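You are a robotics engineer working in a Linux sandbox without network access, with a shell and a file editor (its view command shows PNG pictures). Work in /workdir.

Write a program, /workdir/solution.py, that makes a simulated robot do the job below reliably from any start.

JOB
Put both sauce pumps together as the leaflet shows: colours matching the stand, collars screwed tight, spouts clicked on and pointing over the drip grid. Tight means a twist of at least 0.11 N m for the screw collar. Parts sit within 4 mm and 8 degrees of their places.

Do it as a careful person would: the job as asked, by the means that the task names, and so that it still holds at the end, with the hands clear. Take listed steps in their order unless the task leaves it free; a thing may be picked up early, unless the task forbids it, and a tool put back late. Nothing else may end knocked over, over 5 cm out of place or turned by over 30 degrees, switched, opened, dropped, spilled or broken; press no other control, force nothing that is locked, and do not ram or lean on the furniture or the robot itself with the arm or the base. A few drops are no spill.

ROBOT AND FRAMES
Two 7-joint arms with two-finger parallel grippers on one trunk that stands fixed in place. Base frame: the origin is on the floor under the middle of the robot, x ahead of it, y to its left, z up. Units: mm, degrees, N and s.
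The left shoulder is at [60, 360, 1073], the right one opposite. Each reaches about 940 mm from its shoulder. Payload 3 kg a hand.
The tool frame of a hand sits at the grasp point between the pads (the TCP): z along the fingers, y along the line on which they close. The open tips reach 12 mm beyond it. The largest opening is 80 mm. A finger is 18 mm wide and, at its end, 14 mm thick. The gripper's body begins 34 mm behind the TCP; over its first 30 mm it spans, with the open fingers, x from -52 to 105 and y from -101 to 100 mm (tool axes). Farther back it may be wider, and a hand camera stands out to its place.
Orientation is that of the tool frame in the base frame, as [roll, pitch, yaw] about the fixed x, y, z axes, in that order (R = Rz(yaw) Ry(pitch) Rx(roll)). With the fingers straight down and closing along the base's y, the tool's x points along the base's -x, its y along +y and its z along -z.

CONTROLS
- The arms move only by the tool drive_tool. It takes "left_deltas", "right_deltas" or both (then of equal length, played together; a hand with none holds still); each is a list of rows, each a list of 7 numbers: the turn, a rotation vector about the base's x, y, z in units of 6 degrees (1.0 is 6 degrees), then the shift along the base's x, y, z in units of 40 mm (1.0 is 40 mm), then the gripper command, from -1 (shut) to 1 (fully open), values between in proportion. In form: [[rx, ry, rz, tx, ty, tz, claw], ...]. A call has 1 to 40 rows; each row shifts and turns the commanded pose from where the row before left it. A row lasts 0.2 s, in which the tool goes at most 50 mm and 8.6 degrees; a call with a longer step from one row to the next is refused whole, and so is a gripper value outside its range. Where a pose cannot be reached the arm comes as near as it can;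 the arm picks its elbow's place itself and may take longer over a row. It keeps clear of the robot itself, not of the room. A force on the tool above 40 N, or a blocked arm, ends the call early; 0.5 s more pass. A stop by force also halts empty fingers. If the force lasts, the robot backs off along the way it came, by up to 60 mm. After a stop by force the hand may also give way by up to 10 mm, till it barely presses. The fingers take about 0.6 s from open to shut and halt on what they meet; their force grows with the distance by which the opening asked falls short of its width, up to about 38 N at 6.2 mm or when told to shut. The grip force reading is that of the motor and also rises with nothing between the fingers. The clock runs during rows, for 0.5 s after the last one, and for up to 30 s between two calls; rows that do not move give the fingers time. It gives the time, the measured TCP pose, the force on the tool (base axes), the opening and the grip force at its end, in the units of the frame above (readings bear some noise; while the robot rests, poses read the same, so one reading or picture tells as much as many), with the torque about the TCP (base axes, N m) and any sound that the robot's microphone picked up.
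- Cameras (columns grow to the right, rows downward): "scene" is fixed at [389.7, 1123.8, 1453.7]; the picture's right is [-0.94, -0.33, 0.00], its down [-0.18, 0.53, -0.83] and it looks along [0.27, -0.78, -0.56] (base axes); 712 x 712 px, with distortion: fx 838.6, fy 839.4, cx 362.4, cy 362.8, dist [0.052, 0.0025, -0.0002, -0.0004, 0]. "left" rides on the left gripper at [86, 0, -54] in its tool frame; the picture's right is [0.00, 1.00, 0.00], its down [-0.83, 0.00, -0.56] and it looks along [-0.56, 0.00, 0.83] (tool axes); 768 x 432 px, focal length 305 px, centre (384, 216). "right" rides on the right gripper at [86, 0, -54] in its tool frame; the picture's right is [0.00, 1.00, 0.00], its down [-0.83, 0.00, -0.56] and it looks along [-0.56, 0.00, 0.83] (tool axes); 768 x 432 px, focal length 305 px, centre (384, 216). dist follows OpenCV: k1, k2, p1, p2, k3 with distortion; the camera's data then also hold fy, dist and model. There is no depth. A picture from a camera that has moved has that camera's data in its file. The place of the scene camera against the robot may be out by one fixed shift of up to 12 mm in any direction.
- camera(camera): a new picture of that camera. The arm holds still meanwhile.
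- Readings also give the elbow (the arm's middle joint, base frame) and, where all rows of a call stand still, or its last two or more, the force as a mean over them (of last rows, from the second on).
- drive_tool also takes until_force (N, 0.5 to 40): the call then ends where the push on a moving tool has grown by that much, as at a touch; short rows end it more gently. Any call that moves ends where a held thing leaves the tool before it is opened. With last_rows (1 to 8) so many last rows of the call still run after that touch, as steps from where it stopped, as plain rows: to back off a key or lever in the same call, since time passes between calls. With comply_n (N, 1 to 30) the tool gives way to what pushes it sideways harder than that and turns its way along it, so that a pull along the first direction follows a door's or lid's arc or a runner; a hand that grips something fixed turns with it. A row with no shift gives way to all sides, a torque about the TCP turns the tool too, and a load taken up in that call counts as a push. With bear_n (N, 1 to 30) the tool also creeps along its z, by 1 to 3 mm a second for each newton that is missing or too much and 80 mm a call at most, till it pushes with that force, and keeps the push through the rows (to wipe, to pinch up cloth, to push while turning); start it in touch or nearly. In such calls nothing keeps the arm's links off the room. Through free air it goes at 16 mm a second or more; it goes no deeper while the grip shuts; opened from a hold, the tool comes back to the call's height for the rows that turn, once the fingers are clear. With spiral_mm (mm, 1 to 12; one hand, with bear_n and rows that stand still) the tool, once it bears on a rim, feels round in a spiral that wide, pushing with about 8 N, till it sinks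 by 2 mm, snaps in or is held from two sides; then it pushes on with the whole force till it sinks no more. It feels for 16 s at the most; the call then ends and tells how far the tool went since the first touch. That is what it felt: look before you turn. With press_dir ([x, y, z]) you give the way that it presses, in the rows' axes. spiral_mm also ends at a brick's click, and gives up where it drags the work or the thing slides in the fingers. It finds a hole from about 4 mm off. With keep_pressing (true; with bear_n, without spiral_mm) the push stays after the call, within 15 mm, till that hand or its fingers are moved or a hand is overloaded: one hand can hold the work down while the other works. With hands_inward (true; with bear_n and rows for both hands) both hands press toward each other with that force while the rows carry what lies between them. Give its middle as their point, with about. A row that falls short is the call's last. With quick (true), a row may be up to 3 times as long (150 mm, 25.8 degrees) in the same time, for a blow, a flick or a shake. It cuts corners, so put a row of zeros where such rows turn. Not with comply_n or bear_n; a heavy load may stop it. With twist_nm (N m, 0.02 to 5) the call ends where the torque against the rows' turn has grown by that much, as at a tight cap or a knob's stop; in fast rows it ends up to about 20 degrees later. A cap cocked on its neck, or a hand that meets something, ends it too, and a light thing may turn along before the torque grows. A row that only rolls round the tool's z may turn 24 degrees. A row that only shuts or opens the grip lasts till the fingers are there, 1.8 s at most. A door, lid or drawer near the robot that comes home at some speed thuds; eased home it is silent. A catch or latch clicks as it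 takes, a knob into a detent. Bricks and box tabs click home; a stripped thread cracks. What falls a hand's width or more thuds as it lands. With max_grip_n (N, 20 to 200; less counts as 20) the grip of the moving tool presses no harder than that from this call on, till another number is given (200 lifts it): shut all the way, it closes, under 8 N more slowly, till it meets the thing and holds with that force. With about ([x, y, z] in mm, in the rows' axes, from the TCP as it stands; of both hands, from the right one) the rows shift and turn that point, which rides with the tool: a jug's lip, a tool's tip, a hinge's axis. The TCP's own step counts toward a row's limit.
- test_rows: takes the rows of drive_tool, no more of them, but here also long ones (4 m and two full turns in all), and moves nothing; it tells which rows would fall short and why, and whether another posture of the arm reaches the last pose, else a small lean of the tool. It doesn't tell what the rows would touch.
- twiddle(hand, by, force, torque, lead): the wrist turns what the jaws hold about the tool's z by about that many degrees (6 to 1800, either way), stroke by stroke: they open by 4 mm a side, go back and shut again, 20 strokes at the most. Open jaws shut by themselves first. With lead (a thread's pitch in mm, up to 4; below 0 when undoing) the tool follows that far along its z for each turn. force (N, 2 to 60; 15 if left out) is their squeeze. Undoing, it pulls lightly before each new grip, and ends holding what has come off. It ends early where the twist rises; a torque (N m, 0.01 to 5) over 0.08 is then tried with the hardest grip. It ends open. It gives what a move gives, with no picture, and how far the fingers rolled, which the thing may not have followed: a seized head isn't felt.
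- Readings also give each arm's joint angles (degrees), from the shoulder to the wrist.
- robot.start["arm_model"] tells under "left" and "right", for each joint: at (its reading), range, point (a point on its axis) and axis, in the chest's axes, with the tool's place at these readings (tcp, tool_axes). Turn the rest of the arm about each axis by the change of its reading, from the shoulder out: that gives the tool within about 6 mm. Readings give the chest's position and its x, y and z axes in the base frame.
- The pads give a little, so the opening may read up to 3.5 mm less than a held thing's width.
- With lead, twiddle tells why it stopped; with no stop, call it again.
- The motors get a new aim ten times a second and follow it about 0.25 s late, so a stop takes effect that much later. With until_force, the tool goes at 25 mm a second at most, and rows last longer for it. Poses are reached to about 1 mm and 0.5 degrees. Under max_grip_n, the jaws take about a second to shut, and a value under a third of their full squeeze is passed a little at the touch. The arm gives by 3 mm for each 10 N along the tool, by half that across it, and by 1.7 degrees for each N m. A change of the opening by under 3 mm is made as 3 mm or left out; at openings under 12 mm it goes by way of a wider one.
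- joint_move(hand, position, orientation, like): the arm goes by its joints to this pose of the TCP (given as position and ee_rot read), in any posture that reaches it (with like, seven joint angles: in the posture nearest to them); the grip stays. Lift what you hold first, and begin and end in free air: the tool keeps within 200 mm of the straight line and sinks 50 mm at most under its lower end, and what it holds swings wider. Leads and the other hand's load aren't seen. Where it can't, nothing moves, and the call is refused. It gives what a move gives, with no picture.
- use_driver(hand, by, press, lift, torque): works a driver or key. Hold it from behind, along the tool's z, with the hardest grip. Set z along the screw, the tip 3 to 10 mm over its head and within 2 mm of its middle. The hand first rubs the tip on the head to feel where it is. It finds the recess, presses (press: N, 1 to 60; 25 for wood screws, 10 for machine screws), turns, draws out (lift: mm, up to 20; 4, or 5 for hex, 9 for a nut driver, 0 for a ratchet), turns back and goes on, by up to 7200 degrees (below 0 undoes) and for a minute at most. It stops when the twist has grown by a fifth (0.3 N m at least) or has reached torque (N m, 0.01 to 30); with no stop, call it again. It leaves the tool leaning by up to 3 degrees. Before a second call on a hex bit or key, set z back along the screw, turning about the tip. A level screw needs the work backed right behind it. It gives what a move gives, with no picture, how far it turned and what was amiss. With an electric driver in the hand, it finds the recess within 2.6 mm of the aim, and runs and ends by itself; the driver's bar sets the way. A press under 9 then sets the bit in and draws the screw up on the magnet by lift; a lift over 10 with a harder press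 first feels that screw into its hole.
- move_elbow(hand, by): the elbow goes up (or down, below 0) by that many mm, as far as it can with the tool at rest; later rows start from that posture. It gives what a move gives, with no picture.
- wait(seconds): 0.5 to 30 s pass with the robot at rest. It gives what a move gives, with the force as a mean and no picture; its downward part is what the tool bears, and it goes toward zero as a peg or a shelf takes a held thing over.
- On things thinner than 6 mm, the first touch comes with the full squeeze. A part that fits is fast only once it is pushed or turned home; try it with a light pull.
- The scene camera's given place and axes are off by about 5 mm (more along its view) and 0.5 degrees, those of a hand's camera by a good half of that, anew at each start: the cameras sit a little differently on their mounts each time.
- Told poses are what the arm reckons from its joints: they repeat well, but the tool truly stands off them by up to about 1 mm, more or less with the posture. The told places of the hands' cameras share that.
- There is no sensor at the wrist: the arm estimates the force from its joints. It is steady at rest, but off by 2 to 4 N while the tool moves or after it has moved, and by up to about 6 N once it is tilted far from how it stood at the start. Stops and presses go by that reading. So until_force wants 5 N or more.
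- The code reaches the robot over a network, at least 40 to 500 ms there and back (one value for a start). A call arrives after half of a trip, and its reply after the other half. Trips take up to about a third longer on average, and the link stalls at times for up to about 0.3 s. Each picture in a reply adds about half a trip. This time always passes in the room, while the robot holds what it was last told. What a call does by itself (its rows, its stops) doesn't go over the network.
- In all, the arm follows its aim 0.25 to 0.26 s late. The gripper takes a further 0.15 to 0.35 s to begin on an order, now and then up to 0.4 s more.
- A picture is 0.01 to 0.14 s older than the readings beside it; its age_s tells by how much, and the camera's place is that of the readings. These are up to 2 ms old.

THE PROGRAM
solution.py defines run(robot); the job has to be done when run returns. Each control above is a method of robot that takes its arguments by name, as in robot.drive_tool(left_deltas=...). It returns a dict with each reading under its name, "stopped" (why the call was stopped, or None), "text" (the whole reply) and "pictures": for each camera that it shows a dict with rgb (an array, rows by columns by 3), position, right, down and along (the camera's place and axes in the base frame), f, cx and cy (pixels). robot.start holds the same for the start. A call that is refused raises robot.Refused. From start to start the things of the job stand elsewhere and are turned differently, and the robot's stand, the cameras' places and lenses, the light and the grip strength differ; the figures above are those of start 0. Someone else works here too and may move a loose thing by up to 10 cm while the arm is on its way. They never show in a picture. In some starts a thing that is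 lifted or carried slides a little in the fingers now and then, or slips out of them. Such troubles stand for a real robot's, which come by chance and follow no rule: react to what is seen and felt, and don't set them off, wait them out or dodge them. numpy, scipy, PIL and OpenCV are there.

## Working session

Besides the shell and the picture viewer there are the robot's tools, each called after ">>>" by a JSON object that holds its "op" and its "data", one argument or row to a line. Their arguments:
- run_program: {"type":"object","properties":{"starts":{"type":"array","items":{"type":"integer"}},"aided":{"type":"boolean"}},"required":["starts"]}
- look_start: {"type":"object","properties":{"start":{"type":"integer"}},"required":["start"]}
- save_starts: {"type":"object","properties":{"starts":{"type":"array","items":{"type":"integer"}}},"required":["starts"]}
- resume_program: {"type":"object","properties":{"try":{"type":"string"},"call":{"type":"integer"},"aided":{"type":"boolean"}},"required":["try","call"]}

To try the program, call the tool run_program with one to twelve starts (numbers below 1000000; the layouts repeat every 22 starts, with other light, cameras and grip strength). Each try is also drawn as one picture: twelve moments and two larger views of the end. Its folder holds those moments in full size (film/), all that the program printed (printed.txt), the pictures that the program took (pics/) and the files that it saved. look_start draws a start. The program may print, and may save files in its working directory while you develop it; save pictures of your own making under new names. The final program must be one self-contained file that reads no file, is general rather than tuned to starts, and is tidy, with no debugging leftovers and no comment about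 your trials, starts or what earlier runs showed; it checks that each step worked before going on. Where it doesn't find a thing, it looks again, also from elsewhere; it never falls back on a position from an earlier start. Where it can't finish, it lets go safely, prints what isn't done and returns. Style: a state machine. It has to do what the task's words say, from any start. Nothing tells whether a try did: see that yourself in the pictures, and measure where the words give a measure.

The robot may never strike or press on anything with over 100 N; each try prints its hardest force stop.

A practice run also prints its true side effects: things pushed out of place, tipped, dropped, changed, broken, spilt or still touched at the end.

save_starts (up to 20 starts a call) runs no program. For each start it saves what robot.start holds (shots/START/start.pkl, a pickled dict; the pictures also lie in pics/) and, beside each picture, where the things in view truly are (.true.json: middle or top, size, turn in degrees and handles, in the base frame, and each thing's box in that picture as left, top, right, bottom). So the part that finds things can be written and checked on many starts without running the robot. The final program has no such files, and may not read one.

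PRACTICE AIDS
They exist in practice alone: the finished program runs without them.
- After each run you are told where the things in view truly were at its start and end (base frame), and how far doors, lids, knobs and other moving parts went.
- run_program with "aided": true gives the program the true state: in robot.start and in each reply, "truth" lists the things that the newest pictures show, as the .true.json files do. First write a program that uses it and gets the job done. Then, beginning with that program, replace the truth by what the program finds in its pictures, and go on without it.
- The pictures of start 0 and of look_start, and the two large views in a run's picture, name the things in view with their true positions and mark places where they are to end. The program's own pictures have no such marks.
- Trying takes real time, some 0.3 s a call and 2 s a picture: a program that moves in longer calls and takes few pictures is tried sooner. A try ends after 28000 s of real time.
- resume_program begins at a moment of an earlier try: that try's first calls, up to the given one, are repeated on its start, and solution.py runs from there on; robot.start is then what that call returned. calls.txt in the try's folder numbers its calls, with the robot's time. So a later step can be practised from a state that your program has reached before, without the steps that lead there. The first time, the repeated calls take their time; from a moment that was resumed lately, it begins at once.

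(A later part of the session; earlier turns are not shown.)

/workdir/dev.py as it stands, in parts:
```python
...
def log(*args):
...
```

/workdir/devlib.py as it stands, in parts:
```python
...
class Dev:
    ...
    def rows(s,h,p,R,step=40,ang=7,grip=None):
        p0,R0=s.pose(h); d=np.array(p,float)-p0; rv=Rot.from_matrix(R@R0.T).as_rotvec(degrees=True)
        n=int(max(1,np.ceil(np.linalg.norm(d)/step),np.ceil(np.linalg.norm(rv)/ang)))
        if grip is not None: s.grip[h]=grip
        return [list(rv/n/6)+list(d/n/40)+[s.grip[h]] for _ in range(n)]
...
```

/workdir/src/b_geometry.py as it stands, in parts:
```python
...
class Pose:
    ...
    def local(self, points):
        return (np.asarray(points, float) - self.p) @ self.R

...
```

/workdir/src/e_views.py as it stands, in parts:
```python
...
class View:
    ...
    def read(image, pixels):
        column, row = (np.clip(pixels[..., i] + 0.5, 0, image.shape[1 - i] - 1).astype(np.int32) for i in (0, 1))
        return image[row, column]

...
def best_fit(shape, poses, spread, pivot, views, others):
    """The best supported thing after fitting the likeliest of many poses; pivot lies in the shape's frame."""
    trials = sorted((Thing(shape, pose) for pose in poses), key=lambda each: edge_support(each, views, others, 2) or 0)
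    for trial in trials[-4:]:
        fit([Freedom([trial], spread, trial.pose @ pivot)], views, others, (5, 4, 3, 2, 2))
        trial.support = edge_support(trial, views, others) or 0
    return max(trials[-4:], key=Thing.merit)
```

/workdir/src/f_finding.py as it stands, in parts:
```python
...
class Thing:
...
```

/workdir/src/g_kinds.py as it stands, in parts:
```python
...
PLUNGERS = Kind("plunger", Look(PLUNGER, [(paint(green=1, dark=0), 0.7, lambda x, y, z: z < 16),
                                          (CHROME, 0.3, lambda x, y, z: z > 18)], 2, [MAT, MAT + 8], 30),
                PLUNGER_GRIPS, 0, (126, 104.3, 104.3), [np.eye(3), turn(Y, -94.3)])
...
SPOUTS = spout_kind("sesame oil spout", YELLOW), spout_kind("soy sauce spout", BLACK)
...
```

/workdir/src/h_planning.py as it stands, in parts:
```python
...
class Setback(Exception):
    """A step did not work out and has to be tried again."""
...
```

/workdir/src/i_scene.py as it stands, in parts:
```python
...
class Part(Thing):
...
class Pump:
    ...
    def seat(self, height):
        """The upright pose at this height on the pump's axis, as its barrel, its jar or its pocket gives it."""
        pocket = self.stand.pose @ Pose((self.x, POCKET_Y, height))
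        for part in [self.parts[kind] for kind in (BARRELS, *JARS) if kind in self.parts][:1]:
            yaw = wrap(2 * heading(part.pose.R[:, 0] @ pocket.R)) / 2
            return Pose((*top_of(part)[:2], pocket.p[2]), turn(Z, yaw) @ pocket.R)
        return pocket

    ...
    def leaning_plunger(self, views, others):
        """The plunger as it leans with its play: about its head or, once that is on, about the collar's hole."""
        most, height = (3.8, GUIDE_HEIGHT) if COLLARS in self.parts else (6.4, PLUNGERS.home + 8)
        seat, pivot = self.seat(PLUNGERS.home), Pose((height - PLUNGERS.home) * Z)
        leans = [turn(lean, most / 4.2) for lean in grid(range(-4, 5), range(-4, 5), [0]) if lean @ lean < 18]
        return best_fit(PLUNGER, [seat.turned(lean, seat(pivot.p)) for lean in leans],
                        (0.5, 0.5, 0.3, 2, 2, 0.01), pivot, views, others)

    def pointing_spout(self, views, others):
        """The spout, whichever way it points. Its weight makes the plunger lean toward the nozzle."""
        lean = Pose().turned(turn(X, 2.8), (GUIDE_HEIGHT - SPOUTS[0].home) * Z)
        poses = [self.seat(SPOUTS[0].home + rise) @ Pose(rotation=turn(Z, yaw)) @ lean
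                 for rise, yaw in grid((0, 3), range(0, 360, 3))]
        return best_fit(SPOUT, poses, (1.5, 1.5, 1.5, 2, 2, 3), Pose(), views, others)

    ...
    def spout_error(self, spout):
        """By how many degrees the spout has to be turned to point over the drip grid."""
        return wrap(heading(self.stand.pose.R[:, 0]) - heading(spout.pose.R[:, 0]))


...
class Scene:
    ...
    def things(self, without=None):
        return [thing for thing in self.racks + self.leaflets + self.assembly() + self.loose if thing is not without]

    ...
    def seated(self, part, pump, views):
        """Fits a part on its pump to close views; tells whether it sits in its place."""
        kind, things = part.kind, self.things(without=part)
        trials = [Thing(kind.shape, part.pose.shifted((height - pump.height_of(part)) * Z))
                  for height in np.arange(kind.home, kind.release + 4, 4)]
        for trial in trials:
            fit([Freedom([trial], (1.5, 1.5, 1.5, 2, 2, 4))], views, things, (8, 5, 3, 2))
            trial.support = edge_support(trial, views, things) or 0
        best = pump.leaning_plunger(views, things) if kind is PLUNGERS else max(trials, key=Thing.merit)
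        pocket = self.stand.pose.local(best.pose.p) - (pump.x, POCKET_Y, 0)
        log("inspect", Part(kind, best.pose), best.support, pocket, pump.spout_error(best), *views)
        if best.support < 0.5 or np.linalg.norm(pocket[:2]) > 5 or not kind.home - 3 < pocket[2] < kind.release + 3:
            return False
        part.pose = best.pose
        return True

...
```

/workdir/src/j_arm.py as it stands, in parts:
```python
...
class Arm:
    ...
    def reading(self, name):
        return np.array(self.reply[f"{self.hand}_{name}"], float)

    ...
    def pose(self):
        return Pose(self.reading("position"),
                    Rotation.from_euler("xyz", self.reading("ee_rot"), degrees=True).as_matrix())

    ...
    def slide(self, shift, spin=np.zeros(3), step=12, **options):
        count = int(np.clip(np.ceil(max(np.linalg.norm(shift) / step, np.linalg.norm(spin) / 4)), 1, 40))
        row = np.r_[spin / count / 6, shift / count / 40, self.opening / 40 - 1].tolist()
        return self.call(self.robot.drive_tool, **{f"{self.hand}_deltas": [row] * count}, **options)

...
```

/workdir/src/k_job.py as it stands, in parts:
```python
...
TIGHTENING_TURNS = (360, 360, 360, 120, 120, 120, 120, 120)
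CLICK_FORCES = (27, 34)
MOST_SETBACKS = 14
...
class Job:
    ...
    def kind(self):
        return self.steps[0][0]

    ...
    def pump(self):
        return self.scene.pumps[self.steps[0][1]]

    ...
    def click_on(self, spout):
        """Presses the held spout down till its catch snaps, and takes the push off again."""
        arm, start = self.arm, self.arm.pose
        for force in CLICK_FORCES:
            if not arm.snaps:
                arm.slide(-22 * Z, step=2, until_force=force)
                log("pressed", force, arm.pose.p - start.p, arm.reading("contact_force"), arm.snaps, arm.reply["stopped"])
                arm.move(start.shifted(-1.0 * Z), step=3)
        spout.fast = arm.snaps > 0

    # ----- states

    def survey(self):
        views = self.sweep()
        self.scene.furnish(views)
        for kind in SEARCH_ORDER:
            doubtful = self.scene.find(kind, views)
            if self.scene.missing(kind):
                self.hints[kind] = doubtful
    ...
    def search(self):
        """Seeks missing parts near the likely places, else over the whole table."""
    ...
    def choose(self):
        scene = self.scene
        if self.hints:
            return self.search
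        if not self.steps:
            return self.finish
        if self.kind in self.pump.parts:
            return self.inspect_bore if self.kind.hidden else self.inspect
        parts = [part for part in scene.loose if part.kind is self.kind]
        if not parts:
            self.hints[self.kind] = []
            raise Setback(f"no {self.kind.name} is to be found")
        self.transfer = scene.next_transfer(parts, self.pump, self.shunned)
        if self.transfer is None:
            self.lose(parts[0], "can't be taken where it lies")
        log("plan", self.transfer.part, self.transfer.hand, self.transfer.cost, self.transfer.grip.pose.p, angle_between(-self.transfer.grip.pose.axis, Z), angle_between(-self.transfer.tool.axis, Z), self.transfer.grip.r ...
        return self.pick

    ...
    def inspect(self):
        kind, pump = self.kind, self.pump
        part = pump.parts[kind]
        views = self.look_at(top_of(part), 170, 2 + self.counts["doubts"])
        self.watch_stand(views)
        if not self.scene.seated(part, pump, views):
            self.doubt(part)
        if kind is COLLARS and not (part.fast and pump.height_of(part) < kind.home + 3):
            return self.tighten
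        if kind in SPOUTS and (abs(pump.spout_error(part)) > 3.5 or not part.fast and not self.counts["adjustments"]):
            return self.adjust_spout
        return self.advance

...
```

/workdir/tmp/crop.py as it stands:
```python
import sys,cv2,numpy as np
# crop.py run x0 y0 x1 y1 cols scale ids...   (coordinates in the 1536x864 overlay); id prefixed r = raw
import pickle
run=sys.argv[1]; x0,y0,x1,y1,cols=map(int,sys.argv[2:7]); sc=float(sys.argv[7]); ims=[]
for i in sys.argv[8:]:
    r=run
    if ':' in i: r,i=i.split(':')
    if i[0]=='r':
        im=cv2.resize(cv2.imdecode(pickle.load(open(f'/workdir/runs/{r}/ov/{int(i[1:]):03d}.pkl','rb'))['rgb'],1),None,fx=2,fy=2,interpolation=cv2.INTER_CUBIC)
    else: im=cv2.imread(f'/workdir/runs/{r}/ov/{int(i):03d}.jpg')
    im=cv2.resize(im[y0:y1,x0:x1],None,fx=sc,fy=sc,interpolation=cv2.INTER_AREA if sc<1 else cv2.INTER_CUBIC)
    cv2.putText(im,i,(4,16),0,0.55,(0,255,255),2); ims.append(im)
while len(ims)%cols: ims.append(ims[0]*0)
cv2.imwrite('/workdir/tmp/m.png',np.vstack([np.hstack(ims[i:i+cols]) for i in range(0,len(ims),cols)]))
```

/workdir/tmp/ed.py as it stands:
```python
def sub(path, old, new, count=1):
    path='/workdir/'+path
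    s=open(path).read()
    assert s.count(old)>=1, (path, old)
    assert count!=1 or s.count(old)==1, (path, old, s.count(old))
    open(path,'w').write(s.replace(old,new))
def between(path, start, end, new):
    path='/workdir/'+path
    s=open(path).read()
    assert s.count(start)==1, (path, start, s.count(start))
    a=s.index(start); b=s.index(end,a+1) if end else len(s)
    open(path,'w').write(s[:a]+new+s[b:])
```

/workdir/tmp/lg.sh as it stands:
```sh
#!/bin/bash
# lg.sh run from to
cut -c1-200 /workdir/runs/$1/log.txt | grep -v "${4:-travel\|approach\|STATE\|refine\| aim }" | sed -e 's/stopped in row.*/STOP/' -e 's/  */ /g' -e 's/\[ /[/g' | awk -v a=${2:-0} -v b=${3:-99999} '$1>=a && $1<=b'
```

View /workdir/start0/pics/000_scene.png

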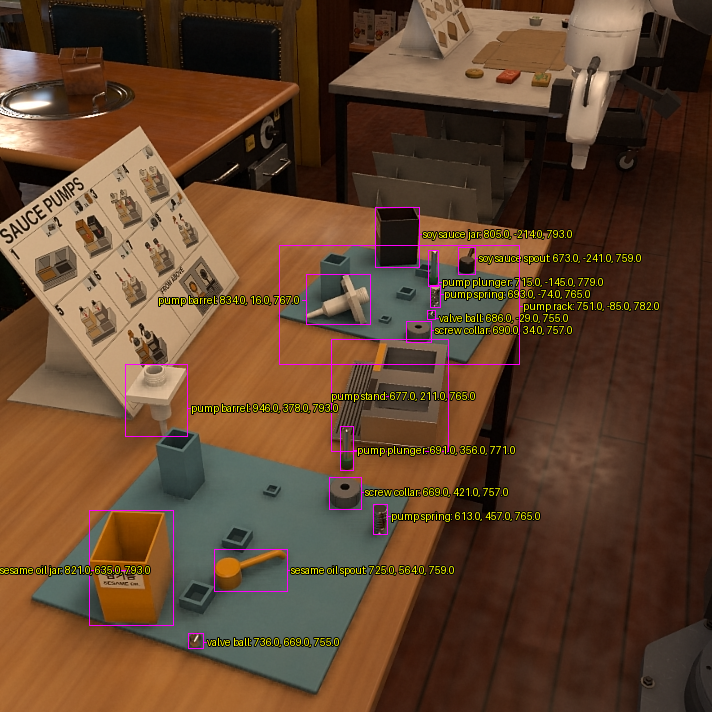

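```bash
cd /workdir && cat > tmp/e.py <<'E'
exec(open('/workdir/tmp/ed.py').read())
between('src/i_scene.py','''        kind, things = part.kind, self.things(without=part)
        trials = [Thing(''','''        pocket = self.stand.pose.local(best.pose.p)''','''        kind, things = part.kind, self.things(without=part)
        if kind is PLUNGERS:
            best = pump.leaning_plunger(views, things)
        elif kind in SPOUTS:
            best = pump.pointing_spout(views, things)
        else:
            poses = [pump.seat(height) for height in np.arange(kind.home, kind.release + 4, 3)]
            best = best_fit(kind.shape, [part.pose] + poses, (1.5, 1.5, 1.5, 2, 2, 4), Pose(kind.shape.middle), views, things)
''')
sub('src/i_scene.py','''        if best.support < 0.5 or np.linalg.norm(pocket[:2]) > 5 or not kind.home - 3 < pocket[2] < kind.release + 3:''',
'''        if best.support < 0.55 or np.linalg.norm(pocket[:2]) > 7 or not kind.home - 3.5 < pocket[2] < kind.release + 3.5:''')
between('src/k_job.py','''        arm, start = self.arm, self.arm.pose
        for force in CLICK_FORCES:''','''    # ----- states''','''        arm, pressed = self.arm, 0
        while not arm.snaps and pressed < 40 and arm.reading("contact_force")[2] < CLICK_FORCE:
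            pressed = pressed + PRESS_STEP if arm.slide(-PRESS_STEP * Z, step=1.5) else 0
            log("pressed", pressed, arm.pose.p, arm.reading("contact_force"), arm.snaps, arm.reply["stopped"])
        arm.slide(pressed * Z, step=4)
        spout.fast = arm.snaps > 0

''')
sub('src/k_job.py','CLICK_FORCES = (27, 34)','PRESS_STEP, CLICK_FORCE = 3, 32')
sub('src/k_job.py','abs(pump.spout_error(part)) > 3.5','abs(pump.spout_error(part)) > 3 + self.counts["adjustments"]')
sub('src/k_job.py','''        if not parts:
            self.hints[self.kind] = []
''','''        if not parts:
            self.pump.parts[self.kind] = Part(self.kind, self.pump.seat(self.kind.release))
''')
sub('src/k_job.py','''            raise Setback(f"no {self.kind.name} is to be found")''','''            raise Setback(f"no {self.kind.name} is to be found on the table; one may sit on the pump")''')
E
python tmp/e.py; for s in 34 17 16 36; do echo == $s; bash tmp/lg.sh 022_start$s 60 330 "travel\|approach\|STATE\|track\|found\|furn\|hint" | grep -i "jar\|SLID\|follow\|touch\|inserted" | head -44 | cut -c1-170; done
```

```text
== 34
69 #44 plan sesame oil jar@[845.7 641.3 792.9] T0.5 err[-0.3 1.3 -0.1] T0 left 0.63 [0. 0. 74.] 30.00 30.11 False 71.00 None
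99 #46 -> sesame oil jar@[845.9 637.6 793.7] T3.2 err[-0.1 -2.4 0.7] T0 0.80 0.46 <22>
102 #48 -> sesame oil jar@[847.6 637. 794. ] T5.2 err[1.6 -3. 1. ] T0 0.66 0.46 <23>
109 #53 load sesame oil jar@[847.7 636.6 794.1] T4.9 err[0.7 -3.4 1.1] T0 56.80 <24>
116 #57 load sesame oil jar@[701.7 239. 910.5] T0.2 err[2.7 1. 1.5] T5 56.80 <25>
119 #59 load sesame oil jar@[702.8 238.4 862.5] T0.2 err[1.8 1.4 1.5] T5 56.60 <26>
121 #61 load sesame oil jar@[702.4 238.2 845. ] T0.2 err[2.4 2.2 1. ] T4 56.60 <27>
124 #63 touch [701.9 238.8 864.8] [-0.6 0.4 0.6]
125 #64 touch [702. 238.8 864.8] [-0.5 0.6 0.7]
125 #64 inserted 42.71 [-0.5 0.6 0.7] STOP
127 #65 SETBACK the sesame oil jar did not go in
129 #68 load sesame oil jar@[702. 238.1 909.8] T0.2 err[2. 1.1 0.8] T4 56.40 <28>
132 #70 load sesame oil jar@[702.1 238.7 863.2] T0.3 err[2.1 1.7 1.2] T5 56.40 <29>
134 #72 load sesame oil jar@[702.9 238.9 845.1] T0.3 err[1.9 0.9 1.1] T5 56.40 <30>
137 #74 touch [702. 238.7 864.7] [0. 0.8 1.6]
138 #75 touch [701.8 238.6 864.6] [0.3 1. 1.4]
138 #75 inserted 42.60 [0.3 1. 1.4] STOP
140 #76 SETBACK the sesame oil jar did not go in
142 #79 load sesame oil jar@[702.1 238.9 910.3] T0.2 err[2.1 0.9 0.3] T4 56.30 <31>
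146 #81 load sesame oil jar@[704.6 237.4 863.3] T0.3 err[2.6 1.4 0.3] T4 56.30 <32>
148 #83 load sesame oil jar@[704.4 238.1 844.8] T0.2 err[2.4 1.1 0.8] T4 56.30 <33>
150 #85 touch [703.6 238.1 864.2] [0. 1.5 1.2]
152 #86 touch [704.1 238.1 864.1] [0.1 1.6 1. ]
152 #86 inserted 41.98 [0.1 1.6 1. ] STOP
153 #87 SETBACK the sesame oil jar did not go in
156 #90 load sesame oil jar@[702.9 238. 910.5] T0.3 err[1.9 1. 0.5] T3 56.30 <34>
159 #92 follow 0.55 0.44 0.61 [0.62, 0.73, 0.79] [3.4 -1.4 -2. ] [-2.1 -6.3 -0.6]
159 #92 SLID
159 #92 load sesame oil jar@[704.5 237.9 860.4] T6.6 err[5.5 -0.1 -1.6] T3 56.30 <35>
161 #94 load sesame oil jar@[700.2 239.1 845.4] T0.1 err[5.2 0.1 -1.6] T9 56.30 <36>
164 #96 touch [701.6 239. 867.3] [-0.8 0.5 0.3]
166 #97 touch [701.7 239.2 867.3] [-0.9 0.4 0.4]
166 #97 inserted 43.03 [-0.9 0.4 0.4] STOP
167 #98 SETBACK the sesame oil jar did not go in
174 #102 load sesame oil jar@[674.2 -82.5 910.6] T0.0 err[-5.8 1.5 -2.4] T9 56.30 <37>
179 #104 load sesame oil jar@[674.2 -82.6 822.3] T0.0 err[-5.8 2.4 -1.7] T9 56.30 <38>
187 #109 plan sesame oil jar@[674.7 -80.9 793. ] T0.0 err[-5.3 4.1 -31. ] T9 left 0.00 [0. 0. 74.] 0.00 0.00 False 71.00 None
198 #113 -> sesame oil jar@[675.7 -78.8 793. ] T0.0 err[-9.3 6.2 -0. ] T0 0.40 0.11 <39>
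198 #113 SETBACK the sesame oil jar is no longer where it was
218 #122 plan sesame oil jar@[685.1 -84.6 793. ] T0.0 err[0.1 0.4 -0. ] T0 left 0.01 [0. 0. 74.] 0.00 0.00 False 71.00 None
232 #125 -> sesame oil jar@[684.8 -84.9 793. ] T0.0 err[-0.2 0.1 -0. ] T0 0.78 0.18 <44>
234 #127 -> sesame oil jar@[685. -84.8 793. ] T0.0 err[-0. 0.2 -0. ] T0 0.62 0.31 <45>
241 #132 load sesame oil jar@[684.7 -84.7 792.9] T0.2 err[-0.3 0.3 -0.1] T0 55.80 <46>
250 #136 load sesame oil jar@[702.9 238. 910.1] T0.1 err[-1.1 -0. 0.1] T0 55.80 <47>
== 17
144 #72 plan sesame oil jar@[952.6 553.7 790.5] T6.9 err[0.6 1.7 0.5] T7 left 3.47 [0. 24. 80.] 52.00 46.73 False 71.00 None
154 #74 -> sesame oil jar@[950.7 551.9 790.1] T10.8 err[-1.3 -0.1 0.1] T7 0.71 0.47 <34>
156 #76 -> sesame oil jar@[951. 551. 789.9] T10.5 err[-1. -1. -0.1] T7 0.62 0.52 <35>
162 #81 load sesame oil jar@[951.8 550.9 789.9] T10.4 err[-0.2 -0.1 -0.1] T7 56.00 <36>
168 #85 load sesame oil jar@[731.9 203.4 909.9] T0.1 err[-1.1 -0.6 -0.1] T4 56.00 <37>
171 #87 load sesame oil jar@[731.5 202.1 862.9] T0.1 err[-0.5 -0.9 -0.1] T4 56.00 <38>
172 #89 load sesame oil jar@[732.7 201.9 845.1] T0.3 err[-1.3 -0.1 0.1] T4 56.00 <39>
175 #91 touch [713.2 187.2 866.4] [0.9 0.8 -3.2]
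176 #92 touch [712.9 186.7 865. ] [0. -0.7 -1.9]
176 #92 inserted 36.97 [0. -0.7 -1.9] STOP
178 #93 SETBACK the sesame oil jar did not go in
180 #96 follow 0.64 0.37 0.30 [0.6, 0.7, 0.7] [2.9 2.7 0.7] [3.6 -4.5 0.1]
180 #96 SLID
180 #96 load sesame oil jar@[735. 205.1 910.4] T6.0 err[-0. 1.1 -0.6] T7 56.00 <40>
182 #98 load sesame oil jar@[732.1 202.8 863.7] T0.1 err[0.1 0.8 -1.3] T1 56.00 <41>
184 #100 load sesame oil jar@[731.7 201.9 845. ] T0.2 err[0.7 0.9 -1. ] T1 56.00 <42>
189 #102 touch [713.9 187.5 829.6] [0.6 -0.4 -0.6]
190 #103 touch [713.7 187.4 829.6] [0.3 -0.8 -0.7]
190 #103 inserted -0.42 [0.3 -0.8 -0.7] STOP
200 #112 inspect sesame oil jar@[734.2 202.4 792.6] T0.8 err[1.2 -0.6 -0.4] T0 0.84 [1.1 1.2 7.9] -179.62 <43> <44>
== 16
108 #57 follow 0.75 0.13 0.11 [0.18, 0.63, 0.64] [-0.8 0.1 -3.1] [-4.7 -3.6 1.4]
113 #59 follow 0.75 0.11 0.11 [0.2, 0.65, 0.65] [-0.8 0.1 -3.1] [-4.9 -3.6 1.3]
113 #59 SLID
120 #64 plan sesame oil jar@[934.8 594.7 791.3] T10.6 err[-0.2 1.7 -0.7] T10 left 5.89 [0. 24. 80.] 75.00 65.09 False 71.00 None
132 #68 -> sesame oil jar@[933.2 593.6 791. ] T9.7 err[-1.8 0.6 -1. ] T10 0.84 0.33 <27>
134 #70 -> sesame oil jar@[933.3 593.7 791.1] T9.7 err[-1.7 0.7 -0.9] T10 0.80 0.21 <28>
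140 #75 load sesame oil jar@[933.3 594.2 791.1] T9.6 err[-1.7 1.2 -0.9] T10 55.80 <29>
146 #79 load sesame oil jar@[703.6 202.6 909.6] T0.2 err[-1.4 1.6 -0.4] T1 55.80 <30>
149 #81 load sesame oil jar@[702.3 203.7 862.9] T0.2 err[-1.7 0.7 -1.1] T1 55.80 <31>
150 #83 load sesame oil jar@[701. 204.2 844.9] T0.2 err[-2. 1.2 -1.1] T1 55.80 <32>
153 #85 touch [684.8 219.6 869.4] [0.2 0.1 0.5]
154 #86 touch [684.6 219.1 869.1] [0.7 -0.3 0.3]
154 #86 inserted 41.00 [0.7 -0.3 0.3] STOP
155 #87 SETBACK the sesame oil jar did not go in
157 #90 follow 0.77 0.52 0.48 [0.78, 0.81, 0.81] [-0.8 0.7 -0.7] [0.9 1.1 -0.1]
157 #90 SLID
157 #90 load sesame oil jar@[700.4 205. 908.9] T1.5 err[-1.6 1. -1.1] T2 55.80 <33>
160 #92 load sesame oil jar@[701.4 203.6 863.4] T0.1 err[-1.6 0.6 -0.6] T1 55.80 <34>
162 #94 load sesame oil jar@[701.1 204.6 845.8] T0.1 err[-0.9 0.6 -1.2] T1 55.80 <35>
164 #96 touch [685. 219.2 869.1] [-0.9 0.6 1.1]
165 #97 touch [684.7 218.9 869. ] [-0.6 0.6 0.8]
165 #97 inserted 40.78 [-0.6 0.6 0.8] STOP
166 #98 SETBACK the sesame oil jar did not go in
168 #101 load sesame oil jar@[701.2 204. 909.5] T0.2 err[-0.8 -0. -0.5] T2 55.80 <36>
171 #103 follow 0.78 0.62 0.64 [0.82, 0.82, 0.83] [-0.5 0.5 -0.3] [0.6 0.7 -0.1]
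171 #103 SLID
171 #103 load sesame oil jar@[700.1 206.2 863.8] T1.1 err[-1.9 1.2 -1.2] T2 55.80 <37>
173 #105 load sesame oil jar@[700. 205.2 844.8] T0.2 err[-2. 1.2 -1.2] T1 55.80 <38>
176 #107 touch [683.5 220.1 869. ] [-0.2 -0.1 0.2]
176 #108 touch [683.6 220.2 869. ] [-0.2 -0.2 0.4]
176 #108 inserted 41.10 [-0.2 -0.2 0.4] STOP
178 #109 SETBACK the sesame oil jar did not go in
180 #112 load sesame oil jar@[701.1 204.7 909.5] T0.2 err[-0.9 0.7 -0.5] T1 55.80 <39>
183 #114 follow 0.82 0.64 0.66 [0.81, 0.82, 0.82] [-0.4 0.4 -0.3] [0.5 0.5 -0.1]
183 #114 SLID
183 #114 load sesame oil jar@[702.8 204.3 861.9] T0.7 err[-1.2 1.3 -1.1] T1 55.80 <40>
185 #116 load sesame oil jar@[702.7 203. 845.7] T0.3 err[-1.3 1. -0.3] T1 55.80 <41>
189 #118 touch [686.5 217. 827.5] [0.6 0.9 0.8]
190 #119 touch [686.3 217. 827.2] [0.9 0.9 0.5]
190 #119 inserted -0.75 [0.9 0.9 0.5] STOP
203 #128 inspect sesame oil jar@[704.8 202.2 793.3] T0.6 err[-0.2 0.2 0.3] T0 0.88 [0.3 -1.5 7.9] -0.35 <42> <43>
203 #128 plan soy sauce jar@[838.6 -167. 793. ] T0.0 err[0.6 -1. -0. ] T0 right 4.04 [0. 0. 74.] 10.00 10.00 False 71.00 [638. 110. 740.]
215 #131 -> soy sauce jar@[838.6 -165.9 793. ] T0.0 err[0.6 0.1 -0. ] T0 0.79 0.23 <44>
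217 #133 -> soy sauce jar@[838.9 -165.8 793. ] T0.0 err[0.9 0.2 -0. ] T0 0.66 0.32 <45>
== 36
66 #44 plan sesame oil jar@[938.6 339.8 785. ] T0.0 err[1.6 -0.2 0. ] T0 left 1.75 [0. 12.2 78. ] 37.00 37.00 False 71.00 None
93 #46 -> sesame oil jar@[937.7 339.1 785. ] T0.0 err[0.7 -0.9 0. ] T0 0.86 0.42 <22>
96 #48 -> sesame oil jar@[937.6 339.1 785. ] T0.0 err[0.6 -0.9 0. ] T0 0.65 0.40 <23>
102 #53 load sesame oil jar@[937.7 339.6 784.9] T0.1 err[-0.3 -0.4 -0.1] T0 55.70 <24>
112 #58 load sesame oil jar@[688.1 251.9 910.4] T0.2 err[0.1 -1.1 -0.6] T0 55.70 <25>
116 #60 load sesame oil jar@[689.6 252.5 862. ] T0.1 err[-0.4 -0.5 -0. ] T0 55.70 <26>
117 #62 load sesame oil jar@[687. 251.6 844.9] T0.1 err[0. -0.4 -0.1] T0 55.70 <27>
120 #64 touch [699.9 255. 866.4] [-0.1 -0.7 2.1]
122 #65 touch [700. 255.2 865.9] [-0.2 -0.2 2.2]
122 #65 inserted 41.09 [-0.2 -0.2 2.2] STOP
123 #66 SETBACK the sesame oil jar did not go in
125 #69 load sesame oil jar@[687. 251.1 910.1] T0.1 err[1. -0.9 -0.9] T2 55.70 <28>
128 #71 load sesame oil jar@[688.9 252.3 863.2] T0.1 err[0.9 -0.7 -0.8] T2 55.70 <29>
130 #73 load sesame oil jar@[689.1 251.7 844.7] T0.1 err[1.1 -0.3 -0.3] T2 55.70 <30>
133 #75 touch [700.5 256.2 866.3] [-0.4 1.7 1.9]
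134 #76 touch [701.1 256.1 865. ] [-0.3 1.3 1.1]
134 #76 inserted 39.29 [-0.3 1.3 1.1] STOP
136 #77 SETBACK the sesame oil jar did not go in
138 #80 follow 0.76 0.50 0.50 [0.67, 0.76, 0.77] [-2. -0.6 0.8] [-0.8 2.8 0.1]
138 #80 SLID
138 #80 load sesame oil jar@[685.9 251.9 910.1] T2.8 err[-0.1 -1.1 -0.9] T3 55.70 <31>
142 #82 load sesame oil jar@[690.8 252.2 863.2] T0.2 err[-0.2 -0.8 -0.8] T0 55.70 <32>
144 #84 load sesame oil jar@[690.3 252.1 844. ] T0.4 err[0.3 -0.9 0. ] T1 55.70 <33>
149 #86 touch [702.5 257.1 825.6] [-1.4 -0.3 3.8]
150 #87 touch [702.5 257.1 825.6] [-1.2 -0.4 3.5]
150 #87 inserted -0.35 [-1.2 -0.4 3.5] STOP
162 #96 inspect sesame oil jar@[689.2 254. 793.2] T0.4 err[0.2 0. 0.2] T0 0.87 [-1.4 1.2 7.9] 0.20 <34> <35>
162 #96 plan soy sauce jar@[822.1 -288.8 785. ] T0.0 err[0.1 -1.8 0. ] T0 right 0.80 [0. 12.2 78. ] 30.00 30.00 False 71.00 None
176 #99 -> soy sauce jar@[820.9 -286.7 785. ] T0.0 err[-1.1 0.3 0. ] T0 0.85 0.46 <36>
178 #101 -> soy sauce jar@[821. -286.7 785. ] T0.0 err[-1. 0.3 0. ] T0 0.60 0.39 <37>
185 #106 load soy sauce jar@[820.9 -286.9 784.9] T0.3 err[-1.1 0.1 -0.1] T0 56.00 <38>
190 #110 load soy sauce jar@[712.7 164.9 910. ] T0.2 err[-1.3 -0.1 0. ] T0 56.00 <39>
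194 #112 load soy sauce jar@[712.6 163.3 863. ] T0.2 err[-0.4 -0.7 0. ] T0 56.00 <40>
196 #114 load soy sauce jar@[712.1 164.4 845.3] T0.2 err[-0.9 -0.6 0.3] T0 56.00 <41>
201 #116 touch [700.5 162. 826.1] [-4.1 -1.3 2.5]
202 #117 touch [700.5 162.1 826. ] [-4.3 -1.3 2.5]
202 #117 inserted -0.74 [-4.3 -1.3 2.5] STOP
217 #126 inspect soy sauce jar@[713.1 165.2 793.2] T0.3 err[0.1 -0.8 0.2] T0 0.85 [-0.4 0.4 7.7] -179.74 <42> <43>
253 #146 touch [689.1 254.2 863.4] [-1.1 0.5 2.7]
254 #147 touch [689.3 254.1 863.3] [-1.1 -0.2 2.6]
254 #147 inserted -0.80 [-1.1 -0.2 2.6] STOP
299 #178 touch [713.5 164.2 864.6] [0.5 -1. 0.8]
300 #179 touch [713.1 164.1 864.6] [0.4 -1.3 1.9]
300 #179 inserted -0.13 [0.4 -1.3 1.9] STOP
```

```bash
cd /workdir && python tmp/crop.py 022_start34 380 100 1150 864 4 0.48 22 23 24 27 022_start17:34 022_start17:35 022_start17:36 022_start17:39 022_start16:27 022_start16:28 022_start16:29 022_start16:32
```

```text
(no output)
```

View /workdir/tmp/m.png

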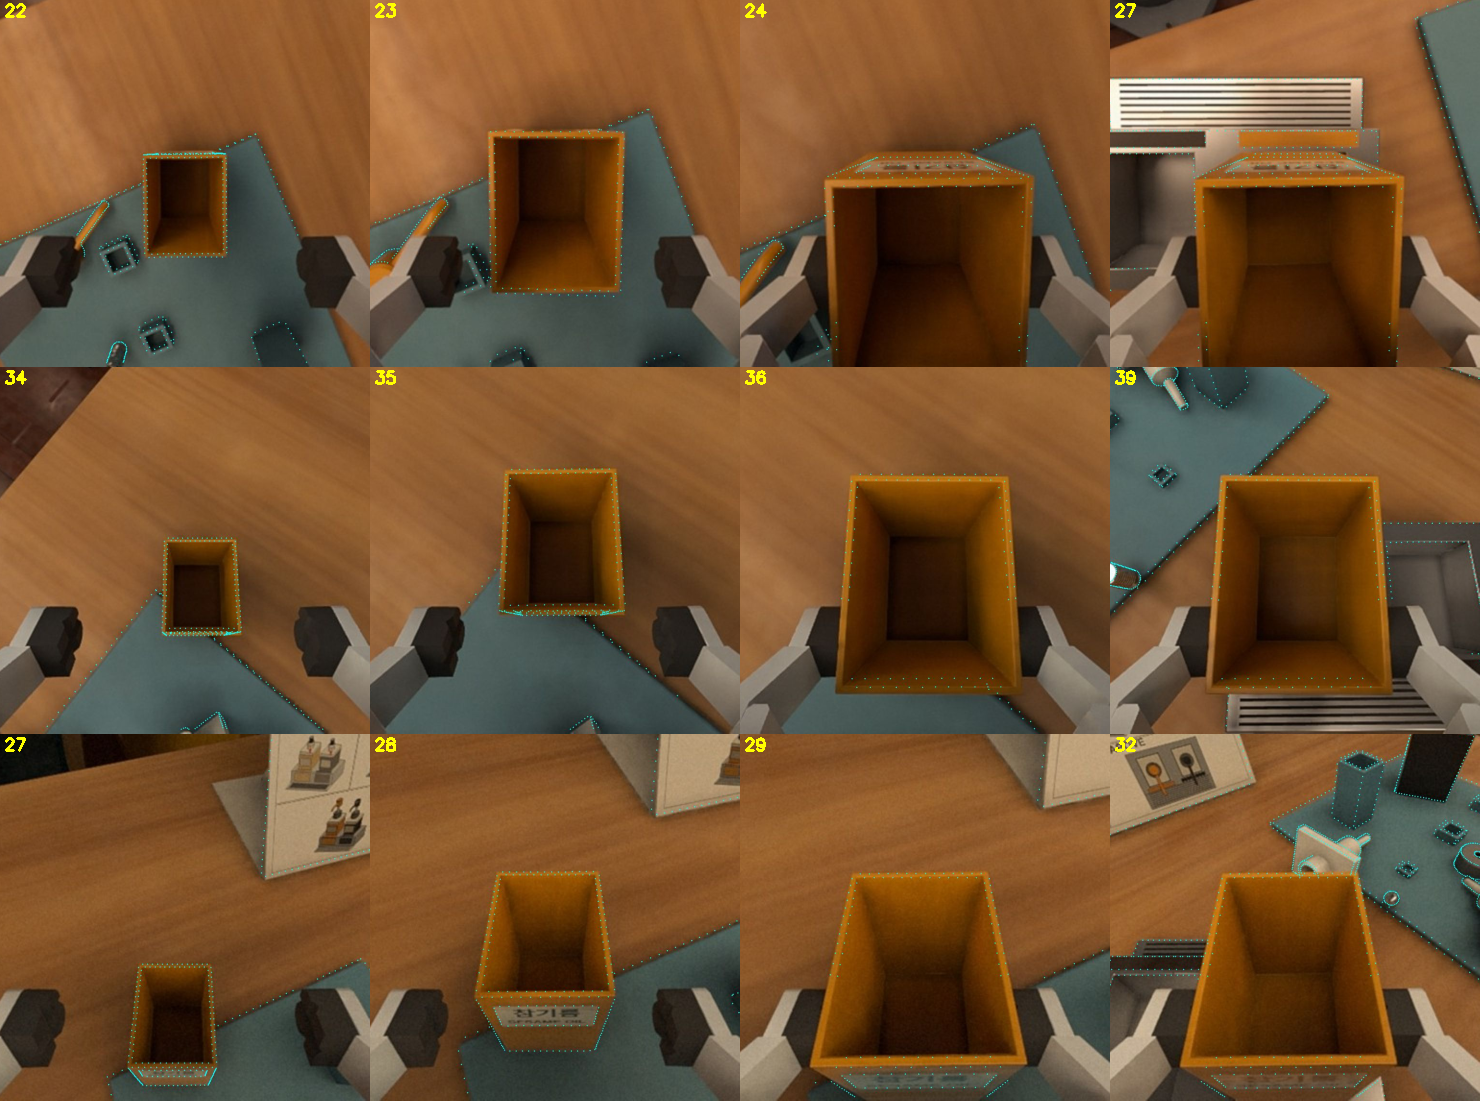

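```bash
cd /workdir && cat > tmp/s5.py <<'E'
import re,glob,sys,numpy as np
for f in sorted(glob.glob(f'/workdir/runs/{sys.argv[1]}/log.txt')):
    cur=None; rows=[]
    for l in open(f):
        m=re.search(r'(plan|->|load) (.*)@\[.*\] T([\d.]+) err\[(.*?)\] T(\d+)',l)
        if 'SETBACK' in l and cur: cur.append('X:'+l.split('SETBACK')[1].strip()[-14:])
        if not m: continue
        k,name,T,err,TT=m.groups()
        if k=='plan':
            cur=[name[-6:],f'true {TT}',f'plan {T}']; rows.append(cur); n=0
        elif k=='->': cur.append(f'> {T}')
        elif k=='load':
            n+=1
            if n==4 or n==3 and len(cur)<7: cur.append(f'| hand {T} true {TT} err {err}')
    for r in rows:
        if re.search(sys.argv[2],r[0]) and (r[1]!='true 0' or r[2]!='plan 0.0' or any(x.startswith('X') for x in r)): print(f.split('/')[-2][:3]+f.split('start')[1][:2],re.sub(' +',' ',' '.join(r))[:170])
E
python tmp/s5.py '02[02]_*' 'jar|barrel'
```

```text
0201/ il jar true 0 plan 0.5 > 0.6 > 0.9 | hand 0.2 true 1 err 1.1 0.3 1.2 | hand 0.1 true 1 err 0.9 0.1 1.5
02010 il jar true 0 plan 0.8 > 0.7 > 0.6 | hand 0.1 true 1 err -0.2 1.3 -1.4 | hand 0.5 true 1 err 0.3 1. 1.9 X: did not go in X: did not go in X: did not go in X: did not go i
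02010 il jar true 1 plan 0.2 > 0.0 > 0.0 X:r where it was
02010 il jar true 0 plan 0.0 > 0.0 > 0.0 | hand 0.1 true 1 err -0.2 0.7 1.8 | hand 0.6 true 1 err -0.5 0.8 2. X: did not go in X: did not go in X: did not go in X: did not go i
02010 il jar true 1 plan 0.0 > 0.0 > 0.0 | hand 0.4 true 1 err -0.4 1.2 -0.6 | hand 0.2 true 1 err -0.1 1.6 -1.1
02010 barrel true 71 plan 71.5 > 71.2 > 71.1 | hand 0.1 true 0 err -1.6 1.6 0.2 | hand 0.1 true 0 err -1.5 1.8 0. 
02010 barrel true 69 plan 68.6 > 65.3 > 67.1 | hand 0.1 true 1 err 1.3 0.6 0.7 | hand 0.1 true 1 err 1.1 0.7 1. 
02018 il jar true 8 plan 7.9 > 7.2 > 7.7 | hand 0.1 true 0 err -0.5 1. 1.1 | hand 0.6 true 1 err -0.2 1.3 1.4
02018 barrel true 73 plan 73.0 > 73.1 > 73.5 | hand 0.2 true 1 err -0. -1. 0.7 | hand 0.4 true 1 err 0.2 -0.9 0.9
02018 barrel true 75 plan 74.9 > 75.0 > 74.8 | hand 73.4 true 73 err -0.6 0.5 0.2
02018 barrel true 73 plan 73.3 > 72.9 > 72.9 | hand 0.3 true 1 err -0.2 -0. 0.6 | hand 0.5 true 1 err -0.7 1. 0.5
0202/ il jar true 0 plan 0.6 > 1.1 > 1.0 X:of the fingers
0202/ il jar true 0 plan 0.5 > 0.4 > 0.5 | hand 0.4 true 1 err 0.4 0.5 1.9 | hand 0.2 true 0 err 0.5 0.7 1.6
0202/ barrel true 75 plan 75.1 > 74.8 > 74.7 | hand 73.4 true 73 err -0.1 0.3 1.6
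0202/ barrel true 73 plan 73.4 > 73.0 > 73.0 | hand 0.3 true 0 err 0. 1.1 1.7 | hand 0.4 true 0 err -0.5 1.2 1.2
0203/ ce jar true 10 plan 9.7 > 9.7 > 9.8 | hand 0.2 true 3 err -0.3 1.4 2. 
0203/ ce jar true 3 plan 0.3 > 0.0 > 0.0 | hand 0.3 true 1 err 0.3 -0. -0.5 | hand 0.2 true 1 err 0.5 -0.5 0.3
0203/ barrel true 73 plan 73.9 > 73.2 > 73.1 | hand 73.1 true 73 err -0.5 0.5 1. 
0203/ barrel true 73 plan 73.5 > 72.8 > 72.7 | hand 0.3 true 1 err -1.6 -0.2 0.2 | hand 0.3 true 1 err -1.5 0.3 0.7
0203/ barrel true 73 plan 73.1 > 73.2 > 73.2 | hand 0.4 true 1 err -1.9 1.1 1.4 | hand 0.4 true 1 err -1.6 0.9 0.5
0204/ ce jar true 11 plan 10.4 > 10.6 > 10.7 | hand 0.1 true 1 err 0.6 -0.8 1. | hand 0.4 true 0 err 1.1 -0.8 0.2
0204/ barrel true 75 plan 74.9 > 75.0 > 74.6 | hand 0.4 true 1 err -0. 0.3 0.6 | hand 0.2 true 1 err -0.8 0.1 1.2
0204/ barrel true 73 plan 73.0 > 73.0 > 73.2 | hand 0.2 true 0 err -0.5 0.8 6.7 | hand 0.1 true 2 err 0.8 0.5 1.8
0205/ il jar true 10 plan 10.1 > 9.8 > 9.8 | hand 0.1 true 1 err -1.6 0.1 -0.4 | hand 0.1 true 1 err -1.7 0.2 0.2
0205/ ce jar true 10 plan 9.8 > 10.1 > 10.5 | hand 0.1 true 0 err -0.2 -0.8 0.9 | hand 0.1 true 0 err -1.1 0.2 0.9
0205/ barrel true 73 plan 73.0 > 72.9 > 73.0 | hand 73.4 true 75 err 0.2 -0. 2.5
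0205/ barrel true 75 plan 73.2 > 72.9 > 72.9 | hand 0.4 true 0 err -0.9 1.3 0.8 | hand 0.2 true 1 err -1.6 1.1 1.6
0205/ barrel true 73 plan 73.1 > 72.9 > 72.8 | hand 73.8 true 74 err -0.2 0.4 0.6
0205/ barrel true 74 plan 73.1 > 72.8 > 72.9 X:of the fingers X:is to be found X:is to be found X:is to be found X:is to be found X:is to be found X:is to be found X:is to be f
0206/ ce jar true 7 plan 6.3 > 6.8 > 6.7 | hand 0.0 true 0 err -0.4 -0.2 0.2
0206/ barrel true 86 plan 86.2 > 86.0 > 86.1 | hand 73.4 true 73 err 0.5 1.1 0.9
0206/ barrel true 73 plan 72.9 > 72.9 > 72.8 | hand 0.2 true 0 err 0.6 0.6 0.6 | hand 0.2 true 0 err -0.5 0.7 0.9
0206/ barrel true 73 plan 73.1 > 73.1 > 73.2 | hand 73.5 true 74 err -1.1 0.4 1.7
0206/ barrel true 74 plan 73.2 > 73.1 > 72.9 | hand 0.3 true 0 err -0.3 1.1 0. | hand 0.2 true 0 err -0.2 1.7 0.1
0207/ il jar true 8 plan 7.9 > 7.3 > 7.3 | hand 0.2 true 0 err -0.1 -0.6 -0.1 | hand 0.2 true 0 err 0.1 -0.4 -0.4
0207/ ce jar true 11 plan 10.5 > 11.8 > 11.6 | hand 0.3 true 1 err -1.8 0.4 -0.4 | hand 0.3 true 1 err -1.5 0.4 -0.4 X: did not go in
0207/ barrel true 73 plan 73.0 > 72.7 > 72.3 | hand 73.5 true 74 err 1. 0.1 1.2
0207/ barrel true 74 plan 72.9 > 72.8 > 72.8 | hand 0.1 true 1 err -2. 0.6 0.4 | hand 0.4 true 1 err -1. 0.9 0.6
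0207/ barrel true 73 plan 73.0 > 72.9 > 72.8 | hand 73.2 true 73 err -0.9 -0.9 0.8
0207/ barrel true 73 plan 73.3 > 72.8 > 72.7 | hand 0.1 true 0 err -1.9 0.4 -0.1 | hand 0.1 true 0 err -1.8 0.4 0.5
0208/ ce jar true 8 plan 7.8 > 7.1 > 8.2 | hand 0.2 true 1 err -0.2 -1.1 0.9 | hand 0.2 true 1 err -0.4 -1.9 1. X: did not go in
0208/ barrel true 0 plan 0.0 > 0.0 > 0.0 | hand 0.2 true 0 err 0.9 -0.9 12.3 | hand 0.6 true 1 err 0.2 -0.6 12.3 X: did not go in X: did not go in X: did not go in X: did not g
0208/ barrel true 71 plan 72.9 > 74.7 > 73.9 | hand 0.4 true 1 err -0.7 -1.9 0.7 | hand 0.1 true 1 err -0.3 -1.9 0.2
0208/ barrel true 71 plan 71.2 > 71.2 > 71.2 X:ped as planned
0208/ barrel true 71 plan 71.2 > 71.1 > 70.8 | hand 73.2 true 73 err -1.8 -0.2 -0.1
0208/ barrel true 73 plan 73.2 > 73.0 > 73.0 | hand 0.3 true 0 err -0.4 -1.3 1.3 | hand 0.4 true 1 err -1.1 -1. 1. 
0209/ ce jar true 0 plan 0.6 > 0.3 > 0.3 | hand 0.4 true 1 err 0.1 -1.1 0.4 | hand 0.0 true 0 err 0.4 -1. 1. 
0209/ barrel true 0 plan 0.0 > 0.0 > 0.0 X:of the fingers
0209/ barrel true 73 plan 73.0 > 72.9 > 72.8 | hand 73.2 true 74 err -1.1 -0.7 1.5
0209/ barrel true 74 plan 73.2 > 72.7 > 72.7 | hand 0.4 true 0 err -0.8 0.2 0.5 | hand 0.4 true 0 err -0.5 -0.3 0. 
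02211 il jar true 0 plan 0.7 > 0.9 > 1.0 X:r where it was
02211 barrel true 0 plan 0.0 > 0.0 > 0.0 X:of the fingers
02213 il jar true 0 plan 0.3 > 0.7 > 0.4 | hand 0.1 true 0 err -0.2 0.1 1.1 | hand 0.4 true 0 err 0.1 0.5 0.6
02213 ce jar true 0 plan 0.0 > 0.0 > 0.0 X:of the fingers
02213 ce jar true 89 plan 91.1 > 95.4 > 93.3 | hand 89.9 true 93 err 1.2 0.2 -1.6
02213 ce jar true 89 plan 89.9 > 91.2 > 90.9 | hand 0.4 true 2 err 0.1 -0.5 -0.2 | hand 0.1 true 2 err -0. 0.4 -0.1
02213 barrel true 73 plan 72.6 > 72.9 > 73.0 X:of the fingers
02213 barrel true 68 plan 68.2 > 66.3 > 66.8 | hand 0.3 true 2 err -0.5 0.3 2.1 | hand 0.2 true 2 err 0.4 0.4 1.9
02213 barrel true 73 plan 73.6 > 72.7 > 72.8 | hand 73.7 true 74 err -1. 0.5 1.8
02213 barrel true 74 plan 72.9 > 71.8 > 72.5 | hand 0.1 true 0 err -0.4 -0.3 1.3 | hand 0.1 true 1 err -0.2 0.3 1.3
02215 ce jar true 1 plan 0.0 > 0.0 > 0.0 | hand 0.1 true 0 err -0.3 -0.4 0. | hand 0.1 true 0 err -0.3 -0.3 0.3
02215 barrel true 73 plan 72.6 > 72.8 > 72.5 | hand 0.1 true 1 err 0.2 0.3 0.6 | hand 0.5 true 1 err -0.2 0.4 0.9
02215 barrel true 73 plan 72.9 > 73.0 > 73.0 | hand 73.3 true 73 err 0.6 1.2 1.6
02215 barrel true 73 plan 73.4 > 73.0 > 72.9 | hand 0.1 true 0 err 0.2 -0. 0.3 | hand 0.1 true 0 err -0.7 0.3 1.1
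02216 barrel true 73 plan 73.2 > 72.9 > 72.9 | hand 79.2 true 79 err -0.2 1. 0.5
02216 il jar true 10 plan 10.6 > 9.7 > 9.7 | hand 0.2 true 1 err -1.7 0.7 -1.1 | hand 0.2 true 1 err -2. 1.2 -1.1 X: did not go in X: did not go in X: did not go in
02216 barrel true 73 plan 73.0 > 73.1 > 72.4 | hand 0.1 true 1 err 0.5 0.9 1.6 | hand 0.1 true 1 err 0.7 0.5 1.6
02216 barrel true 81 plan 81.2 > 81.0 > 81.0 | hand 73.2 true 73 err -1. 0. 1.3
02216 barrel true 73 plan 73.3 > 72.7 > 72.9 | hand 0.1 true 0 err 1. 0.6 1.1 | hand 0.1 true 0 err 0.5 1.5 0.4
02217 il jar true 7 plan 6.9 > 10.8 > 10.5 | hand 0.1 true 4 err -0.5 -0.9 -0.1 | hand 0.3 true 4 err -1.3 -0.1 0.1 X: did not go in
02220 il jar true 0 plan 0.6 > 0.9 > 0.2 | hand 0.0 true 0 err 0.6 -0.4 1.5 | hand 0.5 true 0 err -0. -0.2 0.4
02220 barrel true 71 plan 71.2 > 71.2 > 71.2 | hand 0.1 true 0 err -0.4 -0.3 0.7 | hand 0.0 true 0 err -0.5 0.4 1.1
02221 ce jar true 7 plan 7.0 > 9.8 > 7.0 | hand 0.1 true 2 err -1.2 -0.4 0.5
02221 ce jar true 2 plan 0.0 > 0.0 > 0.0 | hand 0.0 true 0 err 0.5 0.7 -0.5 | hand 0.1 true 0 err -0.3 1. -0.5
02221 barrel true 77 plan 77.5 > 77.5 > 77.6 | hand 73.4 true 73 err 0.5 0.7 1.8
02221 barrel true 73 plan 73.2 > 73.0 > 72.9 | hand 0.1 true 0 err 0.3 1.4 0.6 | hand 0.1 true 0 err 0.3 1.1 -0. 
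02222 il jar true 0 plan 0.0 > 0.0 > 0.0 X:of the fingers
02222 il jar true 89 plan 90.0 > 86.4 > 87.7 | hand 90.0 true 92 err -0.4 -1.9 -2.3
02222 il jar true 89 plan 89.5 > 89.0 > 88.8 | hand 0.4 true 1 err 0.8 1.3 1.5 | hand 0.2 true 2 err 1.2 1.2 1.3
02222 barrel true 73 plan 106.9 > 105.7 > 105.6 X:ped as planned
02222 barrel true 73 plan 73.0 > 72.8 > 72.8 | hand 0.1 true 0 err -1. -0.2 -0.3 | hand 0.1 true 0 err -1. -0.3 -0.5
02234 il jar true 0 plan 0.5 > 3.2 > 5.2 | hand 0.2 true 5 err 1.8 1.4 1.5 | hand 0.2 true 4 err 2.4 2.2 1. X: did not go in X: did not go in X: did not go in X: did not go in
02234 il jar true 9 plan 0.0 > 0.0 X:r where it was
02234 ce jar true 7 plan 6.3 > 7.0 > 6.8 | hand 0.2 true 1 err -0.8 0.8 0.3 | hand 0.2 true 1 err -0.6 1.2 0.8
02234 barrel true 0 plan 0.0 > 0.0 > 0.0 X:ped on its way X:put down there X:put down there X:put down there X:put down there X:put down there X:put down there X:put down there
02236 il jar true 0 plan 0.0 > 0.0 > 0.0 | hand 0.1 true 0 err -0.4 -0.5 -0. | hand 0.1 true 0 err 0. -0.4 -0.1 X: did not go in X: did not go in
02236 barrel true 73 plan 73.0 > 72.6 > 72.6 | hand 0.4 true 1 err -0.8 -1.2 0.5 | hand 0.2 true 1 err -0.7 -0.5 0.4
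02241 ce jar true 7 plan 7.1 > 6.8 > 7.0 | hand 0.3 true 0 err -0.6 -0.1 0.7 | hand 0.2 true 1 err -0.5 0.2 0.8
02241 barrel true 73 plan 73.0 > 73.3 > 73.4 | hand 0.2 true 0 err 0.9 0.7 1.6 | hand 0.2 true 0 err 0.6 0.9 1. 
```

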